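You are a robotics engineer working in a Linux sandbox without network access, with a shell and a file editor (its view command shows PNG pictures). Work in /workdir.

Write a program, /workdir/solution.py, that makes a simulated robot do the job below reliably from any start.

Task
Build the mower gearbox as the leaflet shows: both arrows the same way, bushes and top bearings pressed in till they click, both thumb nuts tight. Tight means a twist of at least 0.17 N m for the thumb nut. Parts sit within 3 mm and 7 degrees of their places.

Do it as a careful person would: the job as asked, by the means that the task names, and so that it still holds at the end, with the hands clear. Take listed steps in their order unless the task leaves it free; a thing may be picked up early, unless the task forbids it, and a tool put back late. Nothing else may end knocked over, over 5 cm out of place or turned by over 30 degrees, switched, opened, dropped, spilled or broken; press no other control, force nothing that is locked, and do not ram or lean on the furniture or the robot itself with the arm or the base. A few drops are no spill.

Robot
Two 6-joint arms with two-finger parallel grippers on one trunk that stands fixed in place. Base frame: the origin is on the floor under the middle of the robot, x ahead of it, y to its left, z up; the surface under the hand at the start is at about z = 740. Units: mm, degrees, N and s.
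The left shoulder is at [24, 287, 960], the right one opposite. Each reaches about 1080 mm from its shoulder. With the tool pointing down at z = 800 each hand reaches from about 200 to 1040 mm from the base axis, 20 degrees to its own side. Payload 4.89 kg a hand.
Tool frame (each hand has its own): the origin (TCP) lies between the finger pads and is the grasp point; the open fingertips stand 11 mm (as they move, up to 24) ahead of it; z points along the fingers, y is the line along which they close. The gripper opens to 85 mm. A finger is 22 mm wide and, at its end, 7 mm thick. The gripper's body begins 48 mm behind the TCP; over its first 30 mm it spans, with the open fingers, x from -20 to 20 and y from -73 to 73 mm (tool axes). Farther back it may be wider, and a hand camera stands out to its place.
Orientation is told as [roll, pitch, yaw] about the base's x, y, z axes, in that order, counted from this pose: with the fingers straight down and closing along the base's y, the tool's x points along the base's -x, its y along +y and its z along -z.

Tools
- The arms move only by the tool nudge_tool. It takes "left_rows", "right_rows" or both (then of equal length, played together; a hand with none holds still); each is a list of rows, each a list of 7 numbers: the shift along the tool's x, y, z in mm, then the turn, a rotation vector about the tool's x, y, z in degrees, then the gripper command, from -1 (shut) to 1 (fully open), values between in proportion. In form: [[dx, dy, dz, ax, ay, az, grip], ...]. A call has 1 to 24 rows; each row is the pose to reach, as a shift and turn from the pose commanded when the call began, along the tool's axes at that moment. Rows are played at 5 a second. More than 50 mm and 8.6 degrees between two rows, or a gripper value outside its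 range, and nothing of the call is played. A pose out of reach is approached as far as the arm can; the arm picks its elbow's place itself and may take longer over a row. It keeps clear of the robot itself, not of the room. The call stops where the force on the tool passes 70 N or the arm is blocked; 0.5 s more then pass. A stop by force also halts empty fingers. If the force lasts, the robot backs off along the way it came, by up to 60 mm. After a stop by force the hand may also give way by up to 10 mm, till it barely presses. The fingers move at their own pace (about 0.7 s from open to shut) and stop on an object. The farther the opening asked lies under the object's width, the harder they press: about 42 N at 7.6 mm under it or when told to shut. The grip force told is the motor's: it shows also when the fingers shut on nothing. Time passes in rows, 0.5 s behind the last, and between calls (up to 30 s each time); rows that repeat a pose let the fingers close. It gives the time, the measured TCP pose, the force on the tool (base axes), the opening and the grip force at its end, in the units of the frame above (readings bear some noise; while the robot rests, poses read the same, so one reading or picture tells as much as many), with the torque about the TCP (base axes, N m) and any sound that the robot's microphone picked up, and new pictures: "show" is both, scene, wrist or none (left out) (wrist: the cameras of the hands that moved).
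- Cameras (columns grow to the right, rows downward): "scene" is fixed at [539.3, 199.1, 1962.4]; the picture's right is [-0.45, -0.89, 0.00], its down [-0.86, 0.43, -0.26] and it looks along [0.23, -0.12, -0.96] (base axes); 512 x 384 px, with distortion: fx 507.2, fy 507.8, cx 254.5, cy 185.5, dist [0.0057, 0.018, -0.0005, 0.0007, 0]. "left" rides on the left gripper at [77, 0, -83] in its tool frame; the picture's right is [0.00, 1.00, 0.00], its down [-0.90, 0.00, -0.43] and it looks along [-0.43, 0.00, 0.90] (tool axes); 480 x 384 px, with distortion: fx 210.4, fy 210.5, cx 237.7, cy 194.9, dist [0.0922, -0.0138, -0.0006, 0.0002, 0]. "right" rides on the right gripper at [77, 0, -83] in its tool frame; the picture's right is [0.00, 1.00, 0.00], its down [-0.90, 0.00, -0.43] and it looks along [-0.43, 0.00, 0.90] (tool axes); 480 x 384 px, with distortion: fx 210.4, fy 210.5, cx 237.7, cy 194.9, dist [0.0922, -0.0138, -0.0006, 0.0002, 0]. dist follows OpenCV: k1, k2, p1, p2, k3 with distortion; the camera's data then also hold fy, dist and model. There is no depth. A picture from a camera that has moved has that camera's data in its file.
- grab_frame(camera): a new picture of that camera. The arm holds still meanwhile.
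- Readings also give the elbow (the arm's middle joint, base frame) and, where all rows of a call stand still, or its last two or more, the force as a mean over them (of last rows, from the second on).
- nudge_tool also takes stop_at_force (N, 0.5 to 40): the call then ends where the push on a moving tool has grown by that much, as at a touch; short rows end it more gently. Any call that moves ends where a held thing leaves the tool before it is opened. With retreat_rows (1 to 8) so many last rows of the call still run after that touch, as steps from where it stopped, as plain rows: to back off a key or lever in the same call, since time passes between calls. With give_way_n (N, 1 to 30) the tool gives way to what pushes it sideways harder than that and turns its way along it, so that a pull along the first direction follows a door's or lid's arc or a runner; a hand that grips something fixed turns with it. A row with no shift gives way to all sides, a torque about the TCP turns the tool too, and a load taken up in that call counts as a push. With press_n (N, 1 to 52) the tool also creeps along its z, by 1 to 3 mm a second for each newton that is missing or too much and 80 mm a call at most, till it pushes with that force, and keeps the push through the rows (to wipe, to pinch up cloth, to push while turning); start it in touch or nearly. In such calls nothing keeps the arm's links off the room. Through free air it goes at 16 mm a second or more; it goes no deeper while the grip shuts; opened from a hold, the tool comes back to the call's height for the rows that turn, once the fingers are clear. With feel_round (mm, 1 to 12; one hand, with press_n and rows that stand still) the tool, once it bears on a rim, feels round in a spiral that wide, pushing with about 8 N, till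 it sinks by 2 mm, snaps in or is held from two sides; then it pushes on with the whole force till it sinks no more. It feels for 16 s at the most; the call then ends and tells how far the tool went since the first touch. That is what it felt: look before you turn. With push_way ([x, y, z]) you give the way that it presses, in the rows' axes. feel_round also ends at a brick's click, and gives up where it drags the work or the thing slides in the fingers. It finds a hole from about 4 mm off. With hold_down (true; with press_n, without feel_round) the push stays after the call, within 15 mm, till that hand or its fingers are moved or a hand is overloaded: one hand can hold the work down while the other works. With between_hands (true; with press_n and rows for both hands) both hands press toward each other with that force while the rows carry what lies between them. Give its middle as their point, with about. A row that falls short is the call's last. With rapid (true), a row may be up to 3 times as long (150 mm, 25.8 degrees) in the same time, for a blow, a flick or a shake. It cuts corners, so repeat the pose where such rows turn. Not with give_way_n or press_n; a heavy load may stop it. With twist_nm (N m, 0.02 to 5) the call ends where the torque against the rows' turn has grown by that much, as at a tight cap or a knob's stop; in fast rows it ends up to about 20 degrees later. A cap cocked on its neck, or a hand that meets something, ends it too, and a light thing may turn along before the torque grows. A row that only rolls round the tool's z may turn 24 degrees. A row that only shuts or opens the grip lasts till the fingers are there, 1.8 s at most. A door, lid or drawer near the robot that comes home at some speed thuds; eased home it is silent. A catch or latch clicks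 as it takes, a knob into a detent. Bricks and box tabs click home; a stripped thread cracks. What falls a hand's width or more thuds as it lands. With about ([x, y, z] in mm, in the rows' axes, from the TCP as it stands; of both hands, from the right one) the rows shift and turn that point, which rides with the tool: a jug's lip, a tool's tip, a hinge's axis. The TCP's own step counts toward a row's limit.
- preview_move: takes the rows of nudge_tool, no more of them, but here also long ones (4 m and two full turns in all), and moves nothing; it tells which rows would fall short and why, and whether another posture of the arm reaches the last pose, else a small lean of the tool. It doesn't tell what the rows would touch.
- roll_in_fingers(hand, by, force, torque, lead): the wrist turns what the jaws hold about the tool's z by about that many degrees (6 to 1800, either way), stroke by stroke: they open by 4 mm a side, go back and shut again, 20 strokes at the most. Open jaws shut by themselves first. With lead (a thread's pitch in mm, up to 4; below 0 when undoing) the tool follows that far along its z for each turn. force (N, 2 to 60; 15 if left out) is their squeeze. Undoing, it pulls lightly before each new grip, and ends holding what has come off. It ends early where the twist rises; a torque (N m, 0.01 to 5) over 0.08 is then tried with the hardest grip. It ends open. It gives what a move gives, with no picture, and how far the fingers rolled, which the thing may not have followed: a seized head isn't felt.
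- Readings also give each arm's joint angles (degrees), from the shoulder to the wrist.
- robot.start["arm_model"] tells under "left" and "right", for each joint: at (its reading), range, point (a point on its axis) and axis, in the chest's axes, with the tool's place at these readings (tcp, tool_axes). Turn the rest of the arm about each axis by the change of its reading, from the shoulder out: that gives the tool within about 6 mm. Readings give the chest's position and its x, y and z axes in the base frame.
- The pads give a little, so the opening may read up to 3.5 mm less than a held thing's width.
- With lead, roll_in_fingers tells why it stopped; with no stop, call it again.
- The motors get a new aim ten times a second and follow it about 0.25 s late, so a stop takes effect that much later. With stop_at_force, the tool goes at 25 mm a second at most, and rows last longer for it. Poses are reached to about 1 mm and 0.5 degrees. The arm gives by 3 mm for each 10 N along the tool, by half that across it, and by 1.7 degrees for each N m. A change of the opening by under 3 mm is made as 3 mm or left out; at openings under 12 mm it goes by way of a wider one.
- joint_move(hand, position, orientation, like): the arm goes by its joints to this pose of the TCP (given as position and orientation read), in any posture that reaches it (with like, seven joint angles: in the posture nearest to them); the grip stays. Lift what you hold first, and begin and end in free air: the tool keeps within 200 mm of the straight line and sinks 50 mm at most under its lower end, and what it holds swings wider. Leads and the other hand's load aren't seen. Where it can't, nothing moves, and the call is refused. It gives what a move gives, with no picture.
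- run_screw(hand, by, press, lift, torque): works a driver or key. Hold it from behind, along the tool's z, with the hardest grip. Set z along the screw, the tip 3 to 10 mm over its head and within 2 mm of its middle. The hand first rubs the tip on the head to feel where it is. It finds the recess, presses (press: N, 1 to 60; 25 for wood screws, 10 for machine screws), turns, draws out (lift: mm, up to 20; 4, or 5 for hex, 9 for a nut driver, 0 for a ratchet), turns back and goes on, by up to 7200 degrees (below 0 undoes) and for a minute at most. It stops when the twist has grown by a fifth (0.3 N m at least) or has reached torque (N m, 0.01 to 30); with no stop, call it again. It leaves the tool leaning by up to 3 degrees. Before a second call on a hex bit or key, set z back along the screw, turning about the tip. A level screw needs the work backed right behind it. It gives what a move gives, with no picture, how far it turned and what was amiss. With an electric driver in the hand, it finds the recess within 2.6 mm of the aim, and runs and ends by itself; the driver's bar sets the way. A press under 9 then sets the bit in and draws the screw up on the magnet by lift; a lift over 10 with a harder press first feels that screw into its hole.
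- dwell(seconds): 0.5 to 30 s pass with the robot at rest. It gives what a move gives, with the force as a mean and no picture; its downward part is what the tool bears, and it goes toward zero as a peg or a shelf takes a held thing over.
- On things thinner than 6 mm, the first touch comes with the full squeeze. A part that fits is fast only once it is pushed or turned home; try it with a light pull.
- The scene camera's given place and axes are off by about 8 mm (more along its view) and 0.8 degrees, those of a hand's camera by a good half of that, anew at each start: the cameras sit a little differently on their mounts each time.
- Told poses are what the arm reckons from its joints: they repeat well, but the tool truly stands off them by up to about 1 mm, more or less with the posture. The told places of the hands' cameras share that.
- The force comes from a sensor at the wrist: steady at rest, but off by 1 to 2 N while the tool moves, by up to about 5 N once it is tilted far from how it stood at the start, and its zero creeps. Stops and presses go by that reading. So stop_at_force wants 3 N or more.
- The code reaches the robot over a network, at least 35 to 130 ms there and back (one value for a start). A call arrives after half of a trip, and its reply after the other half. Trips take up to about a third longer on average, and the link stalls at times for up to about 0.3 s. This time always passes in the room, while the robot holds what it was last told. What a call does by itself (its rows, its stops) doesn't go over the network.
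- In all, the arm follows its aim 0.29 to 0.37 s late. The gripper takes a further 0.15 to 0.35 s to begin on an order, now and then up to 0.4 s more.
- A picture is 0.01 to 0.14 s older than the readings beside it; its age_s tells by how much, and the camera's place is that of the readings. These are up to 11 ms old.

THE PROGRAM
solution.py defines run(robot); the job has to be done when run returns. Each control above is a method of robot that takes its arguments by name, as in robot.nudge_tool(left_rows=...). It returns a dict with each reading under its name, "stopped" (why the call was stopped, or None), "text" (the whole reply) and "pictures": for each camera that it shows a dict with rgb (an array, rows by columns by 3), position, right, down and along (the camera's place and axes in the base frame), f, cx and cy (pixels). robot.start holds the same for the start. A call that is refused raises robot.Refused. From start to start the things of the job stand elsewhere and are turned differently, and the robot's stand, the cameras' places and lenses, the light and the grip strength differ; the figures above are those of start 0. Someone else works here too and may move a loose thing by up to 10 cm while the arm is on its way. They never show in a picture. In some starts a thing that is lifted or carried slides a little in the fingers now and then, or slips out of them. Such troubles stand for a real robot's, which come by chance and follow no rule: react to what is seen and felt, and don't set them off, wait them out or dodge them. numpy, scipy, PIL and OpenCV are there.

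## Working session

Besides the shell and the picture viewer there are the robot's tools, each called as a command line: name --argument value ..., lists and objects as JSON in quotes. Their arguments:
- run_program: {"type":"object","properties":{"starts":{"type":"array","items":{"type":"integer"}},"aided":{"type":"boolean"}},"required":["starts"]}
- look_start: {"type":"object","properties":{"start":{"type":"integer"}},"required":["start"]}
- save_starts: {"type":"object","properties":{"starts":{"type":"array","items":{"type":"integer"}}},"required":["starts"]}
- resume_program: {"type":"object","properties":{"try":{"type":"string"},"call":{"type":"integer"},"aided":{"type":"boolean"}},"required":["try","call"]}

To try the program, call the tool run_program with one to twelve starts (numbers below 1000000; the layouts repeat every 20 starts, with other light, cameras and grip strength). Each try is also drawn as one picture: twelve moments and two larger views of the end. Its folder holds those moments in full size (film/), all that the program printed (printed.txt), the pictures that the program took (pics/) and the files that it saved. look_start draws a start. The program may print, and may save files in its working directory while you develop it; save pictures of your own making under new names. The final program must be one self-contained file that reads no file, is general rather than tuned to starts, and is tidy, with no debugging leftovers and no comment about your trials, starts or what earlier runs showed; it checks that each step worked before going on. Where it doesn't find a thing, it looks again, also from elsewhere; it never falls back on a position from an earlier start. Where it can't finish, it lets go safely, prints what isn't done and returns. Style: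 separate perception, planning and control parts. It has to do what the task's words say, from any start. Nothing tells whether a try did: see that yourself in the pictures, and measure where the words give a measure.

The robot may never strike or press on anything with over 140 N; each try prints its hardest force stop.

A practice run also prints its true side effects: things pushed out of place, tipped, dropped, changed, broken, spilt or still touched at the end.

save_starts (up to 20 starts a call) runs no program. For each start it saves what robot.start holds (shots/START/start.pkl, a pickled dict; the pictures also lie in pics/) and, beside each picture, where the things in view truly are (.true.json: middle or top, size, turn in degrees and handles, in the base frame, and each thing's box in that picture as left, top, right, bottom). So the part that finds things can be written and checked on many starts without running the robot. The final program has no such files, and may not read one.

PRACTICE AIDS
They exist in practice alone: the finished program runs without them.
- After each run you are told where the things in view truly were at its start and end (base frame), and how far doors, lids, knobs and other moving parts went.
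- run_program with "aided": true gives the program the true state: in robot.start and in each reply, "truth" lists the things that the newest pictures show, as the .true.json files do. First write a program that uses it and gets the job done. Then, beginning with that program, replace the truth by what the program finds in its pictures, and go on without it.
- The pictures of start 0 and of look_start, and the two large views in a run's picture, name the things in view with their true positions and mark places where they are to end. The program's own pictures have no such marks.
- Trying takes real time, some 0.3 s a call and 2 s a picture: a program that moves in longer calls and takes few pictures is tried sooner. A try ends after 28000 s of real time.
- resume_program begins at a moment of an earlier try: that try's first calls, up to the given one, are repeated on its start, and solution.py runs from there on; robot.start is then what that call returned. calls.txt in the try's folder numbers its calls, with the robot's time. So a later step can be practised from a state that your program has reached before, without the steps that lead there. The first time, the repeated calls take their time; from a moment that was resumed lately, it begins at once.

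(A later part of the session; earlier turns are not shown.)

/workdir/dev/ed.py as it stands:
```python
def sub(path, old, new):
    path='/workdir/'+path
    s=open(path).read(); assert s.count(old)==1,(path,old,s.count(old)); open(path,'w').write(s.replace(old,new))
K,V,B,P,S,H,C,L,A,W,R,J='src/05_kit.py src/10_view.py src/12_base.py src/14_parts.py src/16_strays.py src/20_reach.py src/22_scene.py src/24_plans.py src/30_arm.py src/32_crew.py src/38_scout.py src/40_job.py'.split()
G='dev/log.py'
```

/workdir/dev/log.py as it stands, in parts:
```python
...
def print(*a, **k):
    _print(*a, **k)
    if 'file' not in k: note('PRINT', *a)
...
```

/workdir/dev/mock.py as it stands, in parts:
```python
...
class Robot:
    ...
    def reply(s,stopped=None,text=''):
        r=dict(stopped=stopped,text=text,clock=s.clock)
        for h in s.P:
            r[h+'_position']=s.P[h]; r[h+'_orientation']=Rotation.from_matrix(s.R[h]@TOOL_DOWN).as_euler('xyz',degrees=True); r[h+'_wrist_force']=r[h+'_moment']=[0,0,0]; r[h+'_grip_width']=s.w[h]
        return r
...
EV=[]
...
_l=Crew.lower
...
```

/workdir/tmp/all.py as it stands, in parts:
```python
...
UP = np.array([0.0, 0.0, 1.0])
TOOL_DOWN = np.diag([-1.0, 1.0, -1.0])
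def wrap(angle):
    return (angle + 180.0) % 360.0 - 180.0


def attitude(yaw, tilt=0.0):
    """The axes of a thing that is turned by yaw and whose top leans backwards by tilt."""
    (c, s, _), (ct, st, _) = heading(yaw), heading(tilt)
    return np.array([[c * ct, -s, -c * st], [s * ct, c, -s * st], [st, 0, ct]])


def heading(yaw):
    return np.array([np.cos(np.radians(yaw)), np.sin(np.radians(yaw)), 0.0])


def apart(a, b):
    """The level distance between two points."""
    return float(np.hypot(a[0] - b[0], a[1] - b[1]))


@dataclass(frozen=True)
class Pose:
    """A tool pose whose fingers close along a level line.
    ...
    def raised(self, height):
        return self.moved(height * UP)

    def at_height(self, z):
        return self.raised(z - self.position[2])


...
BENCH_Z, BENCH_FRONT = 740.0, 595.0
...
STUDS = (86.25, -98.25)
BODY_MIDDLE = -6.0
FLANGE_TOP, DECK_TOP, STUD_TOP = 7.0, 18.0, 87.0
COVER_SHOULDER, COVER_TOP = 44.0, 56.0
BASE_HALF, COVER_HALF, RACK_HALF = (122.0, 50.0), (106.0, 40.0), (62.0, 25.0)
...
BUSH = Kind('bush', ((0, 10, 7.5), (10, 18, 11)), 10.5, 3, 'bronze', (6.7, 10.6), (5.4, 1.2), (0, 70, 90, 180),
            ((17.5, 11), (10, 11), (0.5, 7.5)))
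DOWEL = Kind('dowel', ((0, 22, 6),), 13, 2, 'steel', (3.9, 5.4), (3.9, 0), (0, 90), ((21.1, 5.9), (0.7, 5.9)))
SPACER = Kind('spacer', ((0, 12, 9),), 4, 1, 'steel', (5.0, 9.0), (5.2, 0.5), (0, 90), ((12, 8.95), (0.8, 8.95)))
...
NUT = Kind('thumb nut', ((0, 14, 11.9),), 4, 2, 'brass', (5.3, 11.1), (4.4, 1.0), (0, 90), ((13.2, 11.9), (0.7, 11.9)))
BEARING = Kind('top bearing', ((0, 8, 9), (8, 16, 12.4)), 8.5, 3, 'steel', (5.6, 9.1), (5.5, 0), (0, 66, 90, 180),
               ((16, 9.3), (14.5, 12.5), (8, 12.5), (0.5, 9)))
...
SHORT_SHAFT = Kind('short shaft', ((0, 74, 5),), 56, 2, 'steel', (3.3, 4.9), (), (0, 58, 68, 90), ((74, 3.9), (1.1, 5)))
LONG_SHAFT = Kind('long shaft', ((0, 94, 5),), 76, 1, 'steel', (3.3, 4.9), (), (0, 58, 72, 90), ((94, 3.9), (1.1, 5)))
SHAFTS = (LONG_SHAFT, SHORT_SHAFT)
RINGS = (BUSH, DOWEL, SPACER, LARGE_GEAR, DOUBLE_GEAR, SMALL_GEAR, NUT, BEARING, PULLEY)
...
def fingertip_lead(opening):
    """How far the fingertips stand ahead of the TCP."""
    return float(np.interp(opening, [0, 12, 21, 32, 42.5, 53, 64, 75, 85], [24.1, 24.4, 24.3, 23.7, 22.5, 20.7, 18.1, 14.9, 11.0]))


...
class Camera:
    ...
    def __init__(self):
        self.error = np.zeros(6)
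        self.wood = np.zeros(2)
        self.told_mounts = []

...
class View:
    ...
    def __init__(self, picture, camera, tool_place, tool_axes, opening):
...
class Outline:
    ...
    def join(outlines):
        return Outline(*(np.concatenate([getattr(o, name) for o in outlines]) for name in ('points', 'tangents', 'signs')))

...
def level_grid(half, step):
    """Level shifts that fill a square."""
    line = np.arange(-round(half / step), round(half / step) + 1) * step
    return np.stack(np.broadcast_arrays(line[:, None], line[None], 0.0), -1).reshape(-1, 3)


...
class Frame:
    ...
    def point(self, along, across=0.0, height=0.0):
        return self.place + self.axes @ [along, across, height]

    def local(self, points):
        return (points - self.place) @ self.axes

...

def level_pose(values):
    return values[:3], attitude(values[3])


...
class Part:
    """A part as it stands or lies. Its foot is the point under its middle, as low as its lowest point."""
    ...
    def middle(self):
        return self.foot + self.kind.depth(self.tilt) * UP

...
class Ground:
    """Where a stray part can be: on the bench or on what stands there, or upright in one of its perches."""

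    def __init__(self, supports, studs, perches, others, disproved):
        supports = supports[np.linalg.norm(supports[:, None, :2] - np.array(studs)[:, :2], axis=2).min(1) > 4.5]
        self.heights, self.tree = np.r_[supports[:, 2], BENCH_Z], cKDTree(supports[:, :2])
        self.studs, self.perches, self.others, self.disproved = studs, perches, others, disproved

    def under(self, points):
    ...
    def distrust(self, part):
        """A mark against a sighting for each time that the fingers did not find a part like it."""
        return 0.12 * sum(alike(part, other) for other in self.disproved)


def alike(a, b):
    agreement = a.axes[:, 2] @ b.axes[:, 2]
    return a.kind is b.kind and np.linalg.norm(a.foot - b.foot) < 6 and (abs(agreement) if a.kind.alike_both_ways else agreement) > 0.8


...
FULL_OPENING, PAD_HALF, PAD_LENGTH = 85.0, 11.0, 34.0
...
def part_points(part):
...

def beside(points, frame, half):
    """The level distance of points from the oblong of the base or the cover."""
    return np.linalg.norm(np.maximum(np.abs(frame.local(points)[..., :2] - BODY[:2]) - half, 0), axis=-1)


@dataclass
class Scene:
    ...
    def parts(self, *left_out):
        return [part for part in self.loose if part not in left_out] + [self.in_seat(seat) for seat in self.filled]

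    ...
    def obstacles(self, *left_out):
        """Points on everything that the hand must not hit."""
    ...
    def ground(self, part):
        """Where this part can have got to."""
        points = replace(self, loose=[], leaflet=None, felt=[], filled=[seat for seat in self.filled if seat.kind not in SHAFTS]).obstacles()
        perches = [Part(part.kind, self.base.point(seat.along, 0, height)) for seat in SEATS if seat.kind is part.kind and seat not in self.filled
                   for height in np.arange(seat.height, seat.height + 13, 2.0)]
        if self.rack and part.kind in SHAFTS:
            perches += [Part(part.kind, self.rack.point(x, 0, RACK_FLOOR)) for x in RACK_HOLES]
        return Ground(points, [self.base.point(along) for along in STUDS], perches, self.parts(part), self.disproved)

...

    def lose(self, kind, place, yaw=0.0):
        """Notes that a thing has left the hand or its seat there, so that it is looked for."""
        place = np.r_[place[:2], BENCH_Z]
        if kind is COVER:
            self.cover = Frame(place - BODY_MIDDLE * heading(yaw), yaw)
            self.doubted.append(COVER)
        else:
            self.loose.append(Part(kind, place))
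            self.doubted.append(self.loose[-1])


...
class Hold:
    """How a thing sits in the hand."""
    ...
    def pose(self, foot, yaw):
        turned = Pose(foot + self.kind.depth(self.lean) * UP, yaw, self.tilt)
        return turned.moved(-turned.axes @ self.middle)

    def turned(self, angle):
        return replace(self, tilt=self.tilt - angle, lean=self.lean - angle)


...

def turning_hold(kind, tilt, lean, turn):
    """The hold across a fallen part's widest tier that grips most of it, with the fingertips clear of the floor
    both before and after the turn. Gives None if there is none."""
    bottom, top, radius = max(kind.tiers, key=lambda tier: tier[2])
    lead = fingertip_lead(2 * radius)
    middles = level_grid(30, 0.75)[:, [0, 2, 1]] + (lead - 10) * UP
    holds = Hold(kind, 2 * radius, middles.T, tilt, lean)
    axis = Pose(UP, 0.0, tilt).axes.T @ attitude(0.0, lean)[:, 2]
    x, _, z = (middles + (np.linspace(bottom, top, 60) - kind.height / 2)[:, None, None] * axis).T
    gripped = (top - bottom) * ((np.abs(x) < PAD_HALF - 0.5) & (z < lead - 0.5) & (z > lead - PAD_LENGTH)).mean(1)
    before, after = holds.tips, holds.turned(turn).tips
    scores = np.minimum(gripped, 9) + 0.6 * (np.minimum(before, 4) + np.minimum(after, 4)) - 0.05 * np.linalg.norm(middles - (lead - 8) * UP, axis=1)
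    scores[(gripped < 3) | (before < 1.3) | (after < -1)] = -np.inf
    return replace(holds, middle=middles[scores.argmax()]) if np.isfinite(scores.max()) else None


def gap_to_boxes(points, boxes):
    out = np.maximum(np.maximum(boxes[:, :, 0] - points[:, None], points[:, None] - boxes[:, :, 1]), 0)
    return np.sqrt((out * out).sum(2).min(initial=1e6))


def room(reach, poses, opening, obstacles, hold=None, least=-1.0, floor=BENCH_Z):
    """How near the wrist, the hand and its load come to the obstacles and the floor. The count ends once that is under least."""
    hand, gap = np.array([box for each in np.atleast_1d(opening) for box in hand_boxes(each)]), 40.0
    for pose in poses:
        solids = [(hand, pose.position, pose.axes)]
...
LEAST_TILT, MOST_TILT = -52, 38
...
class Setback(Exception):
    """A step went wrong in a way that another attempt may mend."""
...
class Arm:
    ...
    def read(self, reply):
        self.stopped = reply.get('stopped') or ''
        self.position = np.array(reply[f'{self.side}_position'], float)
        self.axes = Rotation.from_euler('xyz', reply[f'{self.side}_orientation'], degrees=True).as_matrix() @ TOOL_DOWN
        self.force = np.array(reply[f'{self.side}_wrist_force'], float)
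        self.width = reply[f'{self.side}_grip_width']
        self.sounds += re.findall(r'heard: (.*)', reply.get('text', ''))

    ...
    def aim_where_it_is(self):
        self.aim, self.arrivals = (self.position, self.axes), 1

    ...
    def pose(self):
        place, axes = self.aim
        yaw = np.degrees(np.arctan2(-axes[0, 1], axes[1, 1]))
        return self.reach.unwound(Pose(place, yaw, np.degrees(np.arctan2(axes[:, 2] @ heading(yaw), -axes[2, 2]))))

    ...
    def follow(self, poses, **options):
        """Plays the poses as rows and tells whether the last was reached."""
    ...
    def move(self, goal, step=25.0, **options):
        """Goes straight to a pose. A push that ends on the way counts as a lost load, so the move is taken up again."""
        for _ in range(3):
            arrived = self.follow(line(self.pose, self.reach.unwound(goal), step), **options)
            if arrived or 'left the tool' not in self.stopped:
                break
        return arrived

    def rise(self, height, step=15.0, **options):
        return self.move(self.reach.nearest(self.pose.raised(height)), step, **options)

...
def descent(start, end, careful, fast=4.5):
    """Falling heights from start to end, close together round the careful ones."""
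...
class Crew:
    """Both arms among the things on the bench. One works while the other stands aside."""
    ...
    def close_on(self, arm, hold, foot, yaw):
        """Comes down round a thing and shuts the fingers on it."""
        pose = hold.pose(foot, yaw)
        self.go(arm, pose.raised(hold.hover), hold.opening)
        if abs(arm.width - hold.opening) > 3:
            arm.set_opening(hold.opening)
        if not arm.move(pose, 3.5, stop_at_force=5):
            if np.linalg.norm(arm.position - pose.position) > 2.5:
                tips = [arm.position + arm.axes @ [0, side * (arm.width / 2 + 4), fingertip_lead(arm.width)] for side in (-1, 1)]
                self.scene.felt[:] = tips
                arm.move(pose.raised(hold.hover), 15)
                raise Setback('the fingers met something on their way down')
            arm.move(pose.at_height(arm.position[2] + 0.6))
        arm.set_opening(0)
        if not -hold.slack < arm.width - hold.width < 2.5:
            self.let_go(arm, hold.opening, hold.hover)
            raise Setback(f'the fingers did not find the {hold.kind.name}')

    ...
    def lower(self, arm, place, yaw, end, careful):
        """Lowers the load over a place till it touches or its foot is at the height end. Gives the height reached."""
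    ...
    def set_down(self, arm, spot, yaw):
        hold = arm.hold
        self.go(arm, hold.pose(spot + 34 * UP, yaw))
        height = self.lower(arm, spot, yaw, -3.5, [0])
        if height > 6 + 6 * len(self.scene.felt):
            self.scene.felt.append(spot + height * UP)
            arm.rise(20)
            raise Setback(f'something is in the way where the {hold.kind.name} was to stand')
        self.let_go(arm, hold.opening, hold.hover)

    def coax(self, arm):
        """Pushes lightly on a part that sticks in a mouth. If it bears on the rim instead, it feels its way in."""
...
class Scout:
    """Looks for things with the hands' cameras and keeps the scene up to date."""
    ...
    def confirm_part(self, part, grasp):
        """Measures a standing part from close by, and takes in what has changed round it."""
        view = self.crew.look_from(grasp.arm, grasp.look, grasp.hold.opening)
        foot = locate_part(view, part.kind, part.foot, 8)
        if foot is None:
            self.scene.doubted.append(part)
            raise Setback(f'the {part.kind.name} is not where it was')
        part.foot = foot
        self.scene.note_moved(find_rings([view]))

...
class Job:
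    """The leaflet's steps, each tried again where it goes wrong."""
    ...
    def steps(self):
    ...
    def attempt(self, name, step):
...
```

```bash
cd /workdir; python3 - <<'E'
exec(open('/workdir/dev/ed.py').read())
s=open(C).read(); a=s.index('def turning_hold'); b=s.index('def gap_to_boxes')
s=s[:a]+'''def turning_hold(kind, tilt, lean, turn):
    """The hold across a fallen part's widest tier that grips most of it, even if the part lies a little off.

    The fingertips stay clear of the floor; a part that is only laid on its side may then drop by a few mm.
    Gives None if there is no such hold.
    """
    bottom, top, radius = max(kind.tiers, key=lambda tier: tier[2])
    lead = fingertip_lead(2 * radius)
    middles = level_grid(30, 0.5)[:, [0, 2, 1]] + (lead - 10) * UP
    holds = Hold(kind, 2 * radius, middles.T, tilt, lean)
    before, after = holds.tips, holds.turned(turn).tips
    clear = (before > 0.7) & (after > (-0.5 if lean == turn else -6))
    middles, before, after = middles[clear], before[clear], after[clear]
    to_tool, gripped = Pose(UP, 0.0, tilt).axes, []
    line = (np.linspace(bottom + 0.5, top - 0.5, 40) - kind.height / 2)[:, None] * attitude(0.0, lean)[:, 2]
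    for off in (-1.2, 1.2):
        x, _, z = (middles + ((line + off * heading(0)) @ to_tool)[:, None]).T
        gripped.append((top - bottom - 1) * ((np.abs(x) < PAD_HALF) & (z < lead) & (z > lead - PAD_LENGTH)).mean(1))
    gripped = np.min(gripped, 0)
    scores = np.minimum(gripped, 12) + 0.2 * (np.minimum(before, 4) + np.minimum(after, 3)) - 0.03 * np.linalg.norm(middles - (lead - 8) * UP, axis=1)
    scores[gripped < 3.5] = -np.inf
    return replace(holds, middle=middles[scores.argmax()]) if np.isfinite(scores).any() else None


'''+s[b:]
a=s.index('def beside('); b=s.index('@dataclass\nclass Scene')
s=s[:a]+s[b:]
open(C,'w').write(s)
sub(B,'def level_pose(','''def beside(points, frame, half):
    """The level distance of points from the oblong of the base or the cover."""
    return np.linalg.norm(np.maximum(np.abs(frame.local(points)[..., :2] - [BODY_MIDDLE, 0]) - half, 0), axis=-1)


def level_pose(''')
sub(S,'''    def __init__(self, supports, studs, perches, others, disproved):
        supports = supports[np.linalg.norm(supports[:, None, :2] - np.array(studs)[:, :2], axis=2).min(1) > 4.5]
        self.heights, self.tree = np.r_[supports[:, 2], BENCH_Z], cKDTree(supports[:, :2])
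        self.studs, self.perches, self.others, self.disproved = studs, perches, others, disproved
''','''    def __init__(self, base, supports, perches, others, disproved):
        self.base, self.perches, self.others, self.disproved = base, perches, others, disproved
        self.studs = np.array([base.point(along) for along in STUDS])
        supports = supports[np.linalg.norm(supports[:, None, :2] - self.studs[:, :2], axis=2).min(1) > 4.5]
        self.heights, self.tree = np.r_[supports[:, 2], BENCH_Z], cKDTree(supports[:, :2])
''')
sub(S,'''        """A mark against a sighting for each time that the fingers did not find a part like it."""
        return 0.12 * sum(alike(part, other) for other in self.disproved)
''','''        """Marks against a sighting: the fingers have not found a part like it, or it may be the base's grey flange."""
        on_flange = beside(part.foot, self.base, BASE_HALF) < 2 and beside(part.foot, self.base, COVER_HALF) > 0
        return 0.12 * sum(alike(part, other) for other in self.disproved) + 0.25 * (on_flange and abs(part.tilt - 90) < 8)
''')
sub(C,"Ground(points, [self.base.point(along) for along in STUDS], perches,","Ground(self.base, points, perches,")
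sub(J,"""        self.scene.doubted.append(part)
        raise Setback(f'there is no way to take""","""        self.scene.disprove(part)
        raise Setback(f'there is no way to take""")
sub(J,"""            scene.doubted.append(part)
            scene.disproved.append(replace(part))
""","""            scene.disprove(part)
""")
sub(C,'''    def lose(self''','''    def disprove(self, part):
        self.doubted.append(part)
        self.disproved.append(replace(part))

    def lose(self''')
sub(W,'''        """Comes down round a thing and shuts the fingers on it."""''','''        """Comes down round a thing and shuts the fingers on it. For a very low grip, the fingertips first feel for the floor."""''')
sub(W,'''        if not arm.move(pose, 3.5, stop_at_force=5):
            if np.linalg.norm(arm.position - pose.position) > 2.5:
''','''        growth = (fingertip_lead(hold.width) - fingertip_lead(hold.opening)) * heading(hold.tilt)[0]
        low = hold.tips < 2.5
        end = pose.raised(-(hold.tips + growth + 2.5) * low)
        heights = descent(hold.hover, end.position[2] - pose.position[2], [-hold.tips - growth] * low, 3.5)
        if not arm.follow([pose.raised(height) for height in heights], stop_at_force=4.5):
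            if arm.position[2] > pose.position[2] + 2.5 - 1.5 * low:
''')
sub(W,"            arm.move(pose.at_height(arm.position[2] + 0.6))\n","            arm.move(pose.at_height(arm.position[2] + growth + 0.7))\n")
sub(W,'''        height = self.lower(arm, spot, yaw, -3.5, [0])
        if height > 6 + 6 * len(self.scene.felt):
''','''        landing = max(-hold.tips, 0)
        height = self.lower(arm, spot, yaw, landing - 3.5, [landing])
        if height > landing + 6 + 6 * len(self.scene.felt):
''')
sub(W,'''            raise Setback(f'something is in the way where the {hold.kind.name} was to stand')
''','''            raise Setback(f'something is in the way where the {hold.kind.name} was to stand')
        if hold.tips < 1:
            arm.rise(1)
''')
E
cat > dev/h1.py <<'E'
exec(open('/workdir/dev/per.py').read())
for kind in RINGS+SHAFTS:
    for rest in kind.rests[1:]:
        for lean in (rest,-rest):
            turn=float(np.clip(lean,-90,90)); out=[]
            for tilt in np.unique(np.linspace(LEAST_TILT + max(turn, 0), MOST_TILT + min(turn, 0), 3).round()):
                h=turning_hold(kind,tilt,lean,turn)
                out.append(f'{tilt:.0f}: '+(f'{h.middle[[0,2]]} b{h.tips:.1f} a{h.turned(turn).tips:.1f}' if h else 'None'))
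            print(kind.name,lean,*out,sep=' | ')
E
time python3 dev/h1.py | cut -c1-150
```

```text
bush | 70 | 18: [-4.5  23.25] b4.4 a3.3 | 28: [-2.   24.25] b4.0 a3.0 | 38: [ 0.5  24.75] b4.1 a3.3
bush | -70 | -52: [-4.   23.25] b4.0 a3.4 | -42: [-1.5  24.75] b4.1 a3.6 | -32: [ 1.   24.75] b4.2 a3.2
bush | 90 | 38: [-3.   24.25] b2.4 a2.7
bush | -90 | -52: [-2.   24.25] b3.9 a1.0
bush | 180 | 38: [ 5.5  18.25] b0.9 a-5.7
bush | -180 | -52: [-5.   19.25] b1.2 a-2.8
dowel | 90 | 38: [ 2.5 24.4] b0.8 a0.4
dowel | -90 | -52: [-5.5 22.9] b0.7 a-0.3
spacer | 90 | 38: [-3.   24.83] b0.8 a0.0
spacer | -90 | -52: None
large gear | 90 | 38: [-2.   12.05] b16.5 a0.1
large gear | -90 | -52: [ 4.   10.05] b12.6 a0.1
large gear | 145 | 38: [ 1.   12.05] b4.1 a17.4
large gear | -145 | -52: [-1.5  12.05] b4.0 a18.0
large gear | 180 | 38: [ 4.   15.05] b4.0 a15.7
large gear | -180 | -52: [-5.   14.55] b4.0 a16.6
double gear | 43 | -9: [-0.5  11.55] b14.3 a3.1 | 14: [ 0.   11.05] b13.0 a3.7 | 38: [ 0.   11.05] b10.3 a7.1
double gear | -43 | -52: [ 0.   11.05] b9.8 a6.4 | -28: [ 0.   11.05] b11.2 a5.4 | -5: [ 0.   11.55] b15.0 a3.3
double gear | 90 | 38: [-0.5  11.55] b17.0 a3.1
double gear | -90 | -52: [ 0.   11.55] b16.7 a3.3
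double gear | 151 | 38: [ 0.   11.05] b6.4 a14.6
double gear | -151 | -52: [ 0.   11.05] b5.8 a15.1
double gear | 180 | 38: [ 0.5  12.05] b4.0 a16.6
double gear | -180 | -52: [-1.5  12.05] b4.2 a16.8
small gear | 90 | 38: [-3.   16.97] b3.3 a-0.3
small gear | -90 | -52: [ 3.   16.47] b1.7 a-0.4
small gear | 120 | 38: [ 1.5  17.47] b4.1 a3.6
small gear | -120 | -52: [-2.5  16.97] b4.0 a3.7
small gear | 180 | 38: [ 4.5  20.97] b4.0 a3.2
small gear | -180 | -52: [-6.5  19.47] b4.0 a3.1
thumb nut | 90 | 38: [-3.5  21.65] b1.0 a-0.4
thumb nut | -90 | -52: [ 1.5  22.15] b0.8 a-0.4
top bearing | 66 | 14: [-7.   21.09] b4.2 a3.0 | 26: [-4.   23.59] b4.5 a3.1 | 38: [-0.5  23.59] b4.0 a2.6
top bearing | -66 | -52: [-3.   22.59] b4.2 a3.2 | -40: [ 0.   23.59] b4.0 a2.7 | -28: [ 3.5  23.59] b4.2 a3.0
top bearing | 90 | 38: [-5.   23.59] b2.2 a3.0
top bearing | -90 | -52: [-1.   23.09] b3.9 a-0.2
top bearing | 180 | 38: [ 6.5  18.59] b0.9 a-4.8
top bearing | -180 | -52: [-5.5  19.59] b0.9 a-1.3
pulley | 90 | 38: [-2.   14.21] b11.5 a0.1
pulley | -90 | -52: [ 4.   12.21] b7.6 a0.1
pulley | 147 | 38: [ 1.   14.21] b4.0 a13.5
pulley | -147 | -52: [-2.   13.71] b4.0 a13.3
pulley | 180 | 38: [ 4.   17.21] b4.0 a10.7
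pulley | -180 | -52: [-5.   16.71] b4.0 a11.6
long shaft | 58 | 6: [ 0.   16.35] b20.0 a33.4 | 22: [ 0.   16.35] b17.6 a34.1 | 38: [ 0.   16.35] b16.1 a35.7
long shaft | -58 | -52: [ 0.   16.35] b15.6 a37.9 | -36: [ 0.   16.35] b16.2 a35.5 | -20: [ 0.   16.35] b17.9 a33.9
long shaft | 72 | 20: [ 0.   16.35] b8.0 a33.4 | 29: [ 0.   16.35] b6.9 a33.6 | 38: [ 0.   16.35] b6.2 a34.2
long shaft | -72 | -52: [ 0.   16.35] b5.7 a35.7 | -43: [ 0.   16.35] b5.9 a34.7 | -34: [ 0.   16.35] b6.5 a33.9
long shaft | 90 | 38: [ 7.   22.85] b1.4 a31.9
long shaft | -90 | -52: [-8.   22.35] b1.4 a33.7
short shaft | 58 | 6: [ 0.   16.35] b14.7 a23.4 | 22: [ 0.   16.35] b12.3 a24.1 | 38: [ 0.   16.35] b10.8 a25.7
short shaft | -58 | -52: [ 0.   16.35] b10.3 a27.9 | -36: [ 0.   16.35] b10.9 a25.5 | -20: [ 0.   16.35] b12.6 a23.9
short shaft | 68 | 16: [ 0.   16.35] b7.8 a23.4 | 27: [ 0.   16.35] b6.4 a23.7 | 38: [ 0.   16.35] b5.4 a24.6
short shaft | -68 | -52: [ 0.   16.35] b4.9 a26.3 | -41: [ 0.   16.35] b5.2 a24.9 | -30: [ 0.   16.35] b6.1 a23.9
short shaft | 90 | 38: [ 7.5  21.85] b0.9 a20.9
short shaft | -90 | -52: [-8.5  20.85] b0.9 a22.2
real	0m1.383s
user	0m1.029s
sys	0m0.215s
```

```bash
cd /workdir; python3 - <<'E'
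exec(open('/workdir/dev/ed.py').read())
sub(W,'''        if hold.tips < 1:
            arm.rise(1)
''','')
E
cat > dev/rec.py <<'E'
NOMAIN=1
exec(open('/workdir/dev/mock.py').read())
import io,contextlib,collections
cv2.setNumThreads(1)
Scout.search_part=lambda s,p:None
_l2=Crew.lower
Crew.lower=lambda s,arm,place,yaw,end,c:_l(s,arm,place,yaw,end+4.5 if len(c)>1 else end+3.5,c)
def copy_scene(sc): return replace(sc,loose=[replace(p) for p in sc.loose],filled=list(sc.filled),doubted=[],felt=[],disproved=[])
TILT_P={BUSH:(0,70,90,180,180),DOWEL:(0,90,90,90),SPACER:(0,90),NUT:(0,90),BEARING:(0,66,90,180,180),LONG_SHAFT:(90,),SHORT_SHAFT:(90,)}
def random_pose(rng,sc,part,mode):
    kind=part.kind; obs=sc.obstacles(part); 
    for _ in range(3000):
        tilt=rng.choice(TILT_P.get(kind,(0,0,0,180)))
        if mode=='deck': foot=sc.base.point(rng.uniform(-105,95),rng.uniform(-34,34)*(1 if not sc.covered else .45),DECK_TOP+sc.covered*COVER_TOP)
        elif mode=='near': foot=sc.base.point(rng.uniform(-160,150),rng.uniform(-85,85))
        else: foot=np.r_[part.foot[:2]+rng.uniform(0,1)*(sc.base.place-part.foot)[:2]+rng.normal(0,60,2),740]
        if not 610<foot[0]<1060: continue
        p=Part(kind,foot,rng.uniform(0,360),float(tilt)); pts=part_points(p); o=obs[obs[:,2]>foot[2]+.5]
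        if mode!='deck' and beside(pts,sc.base,BASE_HALF).min()<.1: continue
        if sc.cover and beside(pts,sc.cover,COVER_HALF).min()<.1: continue
        if (np.abs(sc.rack.local(pts))[:,:2]<RACK_HALF).all(1).any(): continue
        if cKDTree(o).query(pts)[0].min()<3 or any(apart(q.foot,foot)<q.kind.radius+5 for q in sc.parts(part)): continue
        return p
def case(job,robot,saved,idx,k,p):
    sc=job.scene; sc.__dict__.update(copy_scene(saved).__dict__); sc.loose[k]=replace(p)
    for a in job.arms: a.hold=None; a.opening=85.; robot.w[a.side]=85.; robot.P[a.side]=np.array([560.,520*a.outward,1000]); robot.R[a.side]=TOOL_DOWN.copy(); a.read(robot.reply()); a.aim_where_it_is(); a.parked=True
    for q in [q for q in sc.loose if q.kind is p.kind and q is not sc.loose[k]]: q.kind=replace(q.kind)
    name,step=job.steps()[idx]; EV.clear(); out=io.StringIO(); ok=True
    with contextlib.redirect_stdout(out):
        try: job.attempt(name,step)
        except Unfinished as e: ok=False; print(e)
        except Exception: ok=False; print(traceback.format_exc()[-500:])
    return ok,' '.join(EV[:8]),list(dict.fromkeys(l.split(': ',1)[-1] for l in out.getvalue().splitlines()))
def prepare(n):
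    global N; N=n; robot=Robot(n); job=Job(robot); snaps=[]
    for i,(name,step) in enumerate(job.steps()):
        if isinstance(step,partial): snaps.append((i,step.args[0],copy_scene(job.scene)))
        job.attempt(name,step)
    return robot,job,snaps
if sys.argv[0].endswith('rec.py'):
  for n in map(int,sys.argv[2:]):
    robot,job,snaps=prepare(n); rng=np.random.default_rng(n)
    for idx,seat,saved in snaps:
        mode=rng.choice(sys.argv[1].split(','))
        k=[i for i,p in enumerate(saved.loose) if p.kind is seat.kind][0]
        p=random_pose(rng,saved,saved.loose[k],mode)
        if not p: continue
        t0=time.time(); ok,ev,msgs=case(job,robot,saved,idx,k,p); loc=saved.base.local(p.foot)
        print('ok  ' if ok else 'FAIL',mode,seat.kind.name,f't{p.tilt:.0f} n{n} i{idx} at {p.foot[:2].round()} loc {loc[:2].round()} y{wrap(p.yaw-saved.base.yaw):.0f}',ev,msgs,f'{time.time()-t0:.0f}s',flush=True)
E
export OMP_NUM_THREADS=1; (timeout 560 python3 dev/rec.py path,near,deck 0 1 2 3 4 5 > tmp/o1.txt 2>&1 & timeout 560 python3 dev/rec.py path,near,deck 10 11 12 13 14 15 > tmp/o2.txt 2>&1; wait); cat tmp/o1.txt tmp/o2.txt | cut -c1-9 | sort | uniq -c; cat tmp/o1.txt tmp/o2.txt | grep -v ^ok | sort | cut -c1-200
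```

```text
      4          
      2     heigh
      2     job.a
      2     retur
      2     robot
     10     self.
     12     ~~~~~
     18   File "/
      2   File "<
      2 Traceback
      2 TypeError
                                                                      ~~~~~~~~~~~~~~~~~~~~~~^~~~~
                                                                      ~~~~~~~~~~~~~~~~~~~~~~^~~~~
                    ~~~~~~~^^^
                    ~~~~~~~^^^
    heights = descent(hold.hover, end.position[2] - pose.position[2], [-hold.tips - growth] * low, 3.5)
    heights = descent(hold.hover, end.position[2] - pose.position[2], [-hold.tips - growth] * low, 3.5)
    job.attempt(name,step)
    job.attempt(name,step)
    return step()
    return step()
    robot,job,snaps=prepare(n); rng=np.random.default_rng(n)
    robot,job,snaps=prepare(n); rng=np.random.default_rng(n)
    self.bring_nearer(BASE, BASE_HALF, BODY_MIDDLE + np.arange(-54, 55, 18), lambda base: len(builders(self.arms, base, 30)) >= wanted)
    self.bring_nearer(BASE, BASE_HALF, BODY_MIDDLE + np.arange(-54, 55, 18), lambda base: len(builders(self.arms, base, 30)) >= wanted)
    self.close_on(arm, hold, foot, yaw)
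    self.close_on(arm, hold, foot, yaw)
    self.crew.pick(grasp.arm, grasp.hold, part.foot, grasp.yaw)
    self.crew.pick(grasp.arm, grasp.hold, part.foot, grasp.yaw)
    self.shift(part, lambda spots, radius: swept_gap(spots, frame, half, shift) < radius + 26)
    self.shift(part, lambda spots, radius: swept_gap(spots, frame, half, shift) < radius + 26)
    self.take(part, grasp)
    self.take(part, grasp)
    ~~~~~~~~~^^^^^^^^^^^^^
    ~~~~~~~~~^^^^^^^^^^^^^
    ~~~~~~~~~~^^^^^^^^^^^^^^^^^^^^^^^^^^^^^^^^^^^^^^^^^^^^^^^^^^^^^^^^^^^^^^^^^^^^^^^^^^^^^^^^
    ~~~~~~~~~~^^^^^^^^^^^^^^^^^^^^^^^^^^^^^^^^^^^^^^^^^^^^^^^^^^^^^^^^^^^^^^^^^^^^^^^^^^^^^^^^
    ~~~~~~~~~~~^^^^^^^^^^^
    ~~~~~~~~~~~^^^^^^^^^^^
    ~~~~~~~~~~~~~^^^^^^^^^^^^^^^^^^^^^^
    ~~~~~~~~~~~~~^^^^^^^^^^^^^^^^^^^^^^
    ~~~~~~~~~~~~~~^^^^^^^^^^^^^^^^^^^^^^^^^^^^^^^^^^^^^^^^^^^^^
    ~~~~~~~~~~~~~~^^^^^^^^^^^^^^^^^^^^^^^^^^^^^^^^^^^^^^^^^^^^^
    ~~~~~~~~~~~~~~~~~^^^^^^^^^^^^^^^^^^^^^^^^^^^^^^^^^^^^^^^^^^^^^^^^^^^^^^^^^^^^^^^^^^^^^^^^^^^^^^^^^^^^^^^^^^^^^^^^^^^^^^^^^^^^^^^^^^
    ~~~~~~~~~~~~~~~~~^^^^^^^^^^^^^^^^^^^^^^^^^^^^^^^^^^^^^^^^^^^^^^^^^^^^^^^^^^^^^^^^^^^^^^^^^^^^^^^^^^^^^^^^^^^^^^^^^^^^^^^^^^^^^^^^^^
  File "/workdir/dev/rec.py", line 38, in prepare
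  File "/workdir/dev/rec.py", line 38, in prepare
  File "/workdir/dev/rec.py", line 42, in <module>
  File "/workdir/dev/rec.py", line 42, in <module>
  File "/workdir/tmp/all.py", line 1807, in close_on
  File "/workdir/tmp/all.py", line 1807, in close_on
  File "/workdir/tmp/all.py", line 1821, in pick
  File "/workdir/tmp/all.py", line 1821, in pick
  File "/workdir/tmp/all.py", line 2113, in attempt
  File "/workdir/tmp/all.py", line 2113, in attempt
  File "/workdir/tmp/all.py", line 2146, in take
  File "/workdir/tmp/all.py", line 2146, in take
  File "/workdir/tmp/all.py", line 2165, in shift
  File "/workdir/tmp/all.py", line 2165, in shift
  File "/workdir/tmp/all.py", line 2301, in bring_nearer
  File "/workdir/tmp/all.py", line 2301, in bring_nearer
  File "/workdir/tmp/all.py", line 2314, in place_base
  File "/workdir/tmp/all.py", line 2314, in place_base
  File "<string>", line 53, in close_on
  File "<string>", line 53, in close_on
Traceback (most recent call last):
Traceback (most recent call last):
TypeError: can't multiply sequence by non-int of type 'numpy.bool'
TypeError: can't multiply sequence by non-int of type 'numpy.bool'
```

```bash
cd /workdir; python3 - <<'E'
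exec(open('/workdir/dev/ed.py').read())
sub(W,'''        low = hold.tips < 2.5
        end = pose.raised(-(hold.tips + growth + 2.5) * low)
        heights = descent(hold.hover, end.position[2] - pose.position[2], [-hold.tips - growth] * low, 3.5)
        if not arm.follow([pose.raised(height) for height in heights], stop_at_force=4.5):
            if arm.position[2] > pose.position[2] + 2.5 - 1.5 * low:
''','''        floor = -hold.tips - growth
        end, careful = (floor - 2.5, [floor]) if hold.tips < 2.5 else (0.0, [])
        if not arm.follow([pose.raised(height) for height in descent(hold.hover, end, careful, 3.5)], stop_at_force=4.5):
            if arm.position[2] - pose.position[2] > max(careful, default=0.0) + 2.8:
''')
E
export OMP_NUM_THREADS=1; (timeout 560 python3 dev/rec.py path,near,deck 0 1 2 3 4 5 > tmp/o1.txt 2>&1 & timeout 560 python3 dev/rec.py path,near,deck 10 11 12 13 14 15 > tmp/o2.txt 2>&1; wait); cat tmp/o1.txt tmp/o2.txt | cut -c1-9 | sort | uniq -c | head -20; cat tmp/o1.txt tmp/o2.txt | grep ^FAIL | sort | cut -c1-200 | head -50
```

```text
     13 FAIL deck
      9 FAIL near
      6 FAIL path
     53 ok   deck
     60 ok   near
     72 ok   path
FAIL deck bush t180 n0 i2 at [780.  21.] loc [-51. -31.] y-177 l22/38* l22/-7* l22/-7* l22/-7* l22/-7* l22/-7* l22/-7* l22/-7* ['the bush is not yet ready to be taken', 'it went wrong too often'] 22s
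FAIL deck bush t180 n10 i2 at [733. -16.] loc [-63.  22.] y-39 l22/-52* l22/-7* l22/-7* l22/-7* l22/-7* l22/-7* l22/-7* l22/-7* ['the bush is not yet ready to be taken', 'it went wrong too often'] 20s
FAIL deck bush t180 n15 i2 at [762.  51.] loc [ 58. -11.] y-81 r22/38* l22/-7* l22/-7* l22/-7* l22/-7* l22/-7* l22/-7* l22/-7* ['the bush is not yet ready to be taken', 'it went wrong too often'] 12s
FAIL deck long shaft t90 n11 i7 at [620.  -7.] loc [-102.  -23.] y6 r23* ['there is no way to take the long shaft', 'it went wrong too often'] 3s
FAIL deck long shaft t90 n12 i7 at [731. 114.] loc [ 59. -27.] y7 l22* ['there is no way to take the long shaft', 'it went wrong too often'] 3s
FAIL deck long shaft t90 n15 i7 at [766.  13.] loc [ 20. -10.] y-88 r22* r22* ['there is no way to take the long shaft', 'it went wrong too often'] 4s
FAIL deck short shaft t90 n10 i8 at [737. -10.] loc [-58.  18.] y-98 r24* ['there is no way to take the short shaft', 'it went wrong too often'] 3s
FAIL deck short shaft t90 n10 i9 at [725. 104.] loc [57. 23.] y-167 r24* ['there is no way to take the short shaft', 'it went wrong too often'] 4s
FAIL deck short shaft t90 n4 i9 at [ 707. -157.] loc [-83.  11.] y118  ['there is no way to take the short shaft', 'it went wrong too often'] 3s
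FAIL deck small gear t0 n2 i13 at [816. -36.] loc [-86.  30.] y29 l24* l24* ['there is no way to take the small gear', 'it went wrong too often'] 6s
FAIL deck small gear t180 n4 i13 at [798. -95.] loc [ 19. -32.] y106 r24* ['there is no way to take the small gear', 'it went wrong too often'] 13s
FAIL deck spacer t90 n4 i10 at [744. -66.] loc [14. 30.] y155 l22* ['there is no way to take the spacer', 'it went wrong too often'] 6s
FAIL deck spacer t90 n5 i10 at [737. -17.] loc [-12. -19.] y-128 r24* ['there is no way to take the spacer', 'it went wrong too often'] 6s
FAIL near bush t180 n14 i3 at [807. 149.] loc [141. -34.] y78 l22/38* l22/-7* l22/-7* l22/-7* l22/-7* l22/-7* l22/-7* l22/-7* ['the bush is not yet ready to be taken', 'it went wrong too often'] 17s
FAIL near dowel t90 n3 i6 at [835. 110.] loc [129. -50.] y142 l12/-7* l12/-7* l12/-7* l12/-7* l12/-7* l12/-7* l12/-7* l12/-7* ['the dowel is not yet ready to be taken', 'it went wrong too often'] 22s
FAIL near long shaft t90 n3 i7 at [705.   8.] loc [16. 72.] y-11 l22* l24* ['there is no way to take the long shaft', 'it went wrong too often'] 7s
FAIL near short shaft t90 n0 i8 at [669. -89.] loc [66. 73.] y165  ['there is no way to take the short shaft', 'it went wrong too often'] 5s
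FAIL near short shaft t90 n11 i8 at [615. -53.] loc [-101.  -69.] y13 r23* ['there is no way to take the short shaft', 'it went wrong too often'] 6s
FAIL near small gear t180 n12 i13 at [824.  90.] loc [-27. -70.] y-54 l34/-52* l34/-7* l34/-7* l34/-7* l34/-7* l34/-7* l34/-7* l34/-7* ['the small gear is not yet ready to be taken', 'it went wrong to
FAIL near top bearing t180 n12 i19 at [839. -76.] loc [-148.   45.] y-143 r24/38* r24/-7* r24/-7* r24/-7* r24/-7* r24/-7* r24/-7* r24/-7* ['the top bearing is not yet ready to be taken', 'it went wron
FAIL near top bearing t180 n5 i20 at [611. -66.] loc [-138.  -70.] y61 l24/38* l24/-7* l24/-7* l24/-7* l24/-7* l24/-7* l24/-7* l24/-7* ['the top bearing is not yet ready to be taken', 'it went wrong t
FAIL near top bearing t90 n10 i19 at [ 786. -106.] loc [-157.  -26.] y-137 l24/8* l24/8* l24/8* l24/8* l24/8* l24/8* l24/8* l24/8* ['the top bearing is not yet ready to be taken', 'it went wrong too o
FAIL path bush t180 n0 i3 at [810.  55.] loc [-83. -64.] y13 l22/38* l22/-7* l22/-7* l22/-7* l22/-7* l22/-7* l22/-7* l22/-7* ['the bush is not yet ready to be taken', 'it went wrong too often'] 20s
FAIL path long shaft t90 n2 i7 at [929.  64.] loc [-227.   83.] y-35 l10/-22* r10/-7* r10/-7* r10/-7* r10/-7* r10/-7* r10/-7* r10/-7* ['the long shaft is not yet ready to be taken', 'it went wrong too
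FAIL path long shaft t90 n5 i7 at [872. 102.] loc [120. 102.] y86 l10/-10* l10* l24* l18/-28* ['there is no way to take the long shaft', 'it went wrong too often'] 5s
FAIL path short shaft t90 n14 i9 at [771. 146.] loc [137.   1.] y78  ['there is no way to take the short shaft', 'it went wrong too often'] 4s
FAIL path top bearing t180 n11 i19 at [879. -42.] loc [160. -26.] y-178 r24/38* r24/-7* r24/-7* r24/-7* r24/-7* r24/-7* r24/-7* r24/-7* ['the top bearing is not yet ready to be taken', 'it went wrong 
FAIL path top bearing t180 n14 i19 at [914. -82.] loc [ -89. -146.] y-116 r24/38* r24/-7* r24/-7* r24/-7* r24/-7* r24/-7* r24/-7* r24/-7* ['the top bearing is not yet ready to be taken', 'it went wron
```

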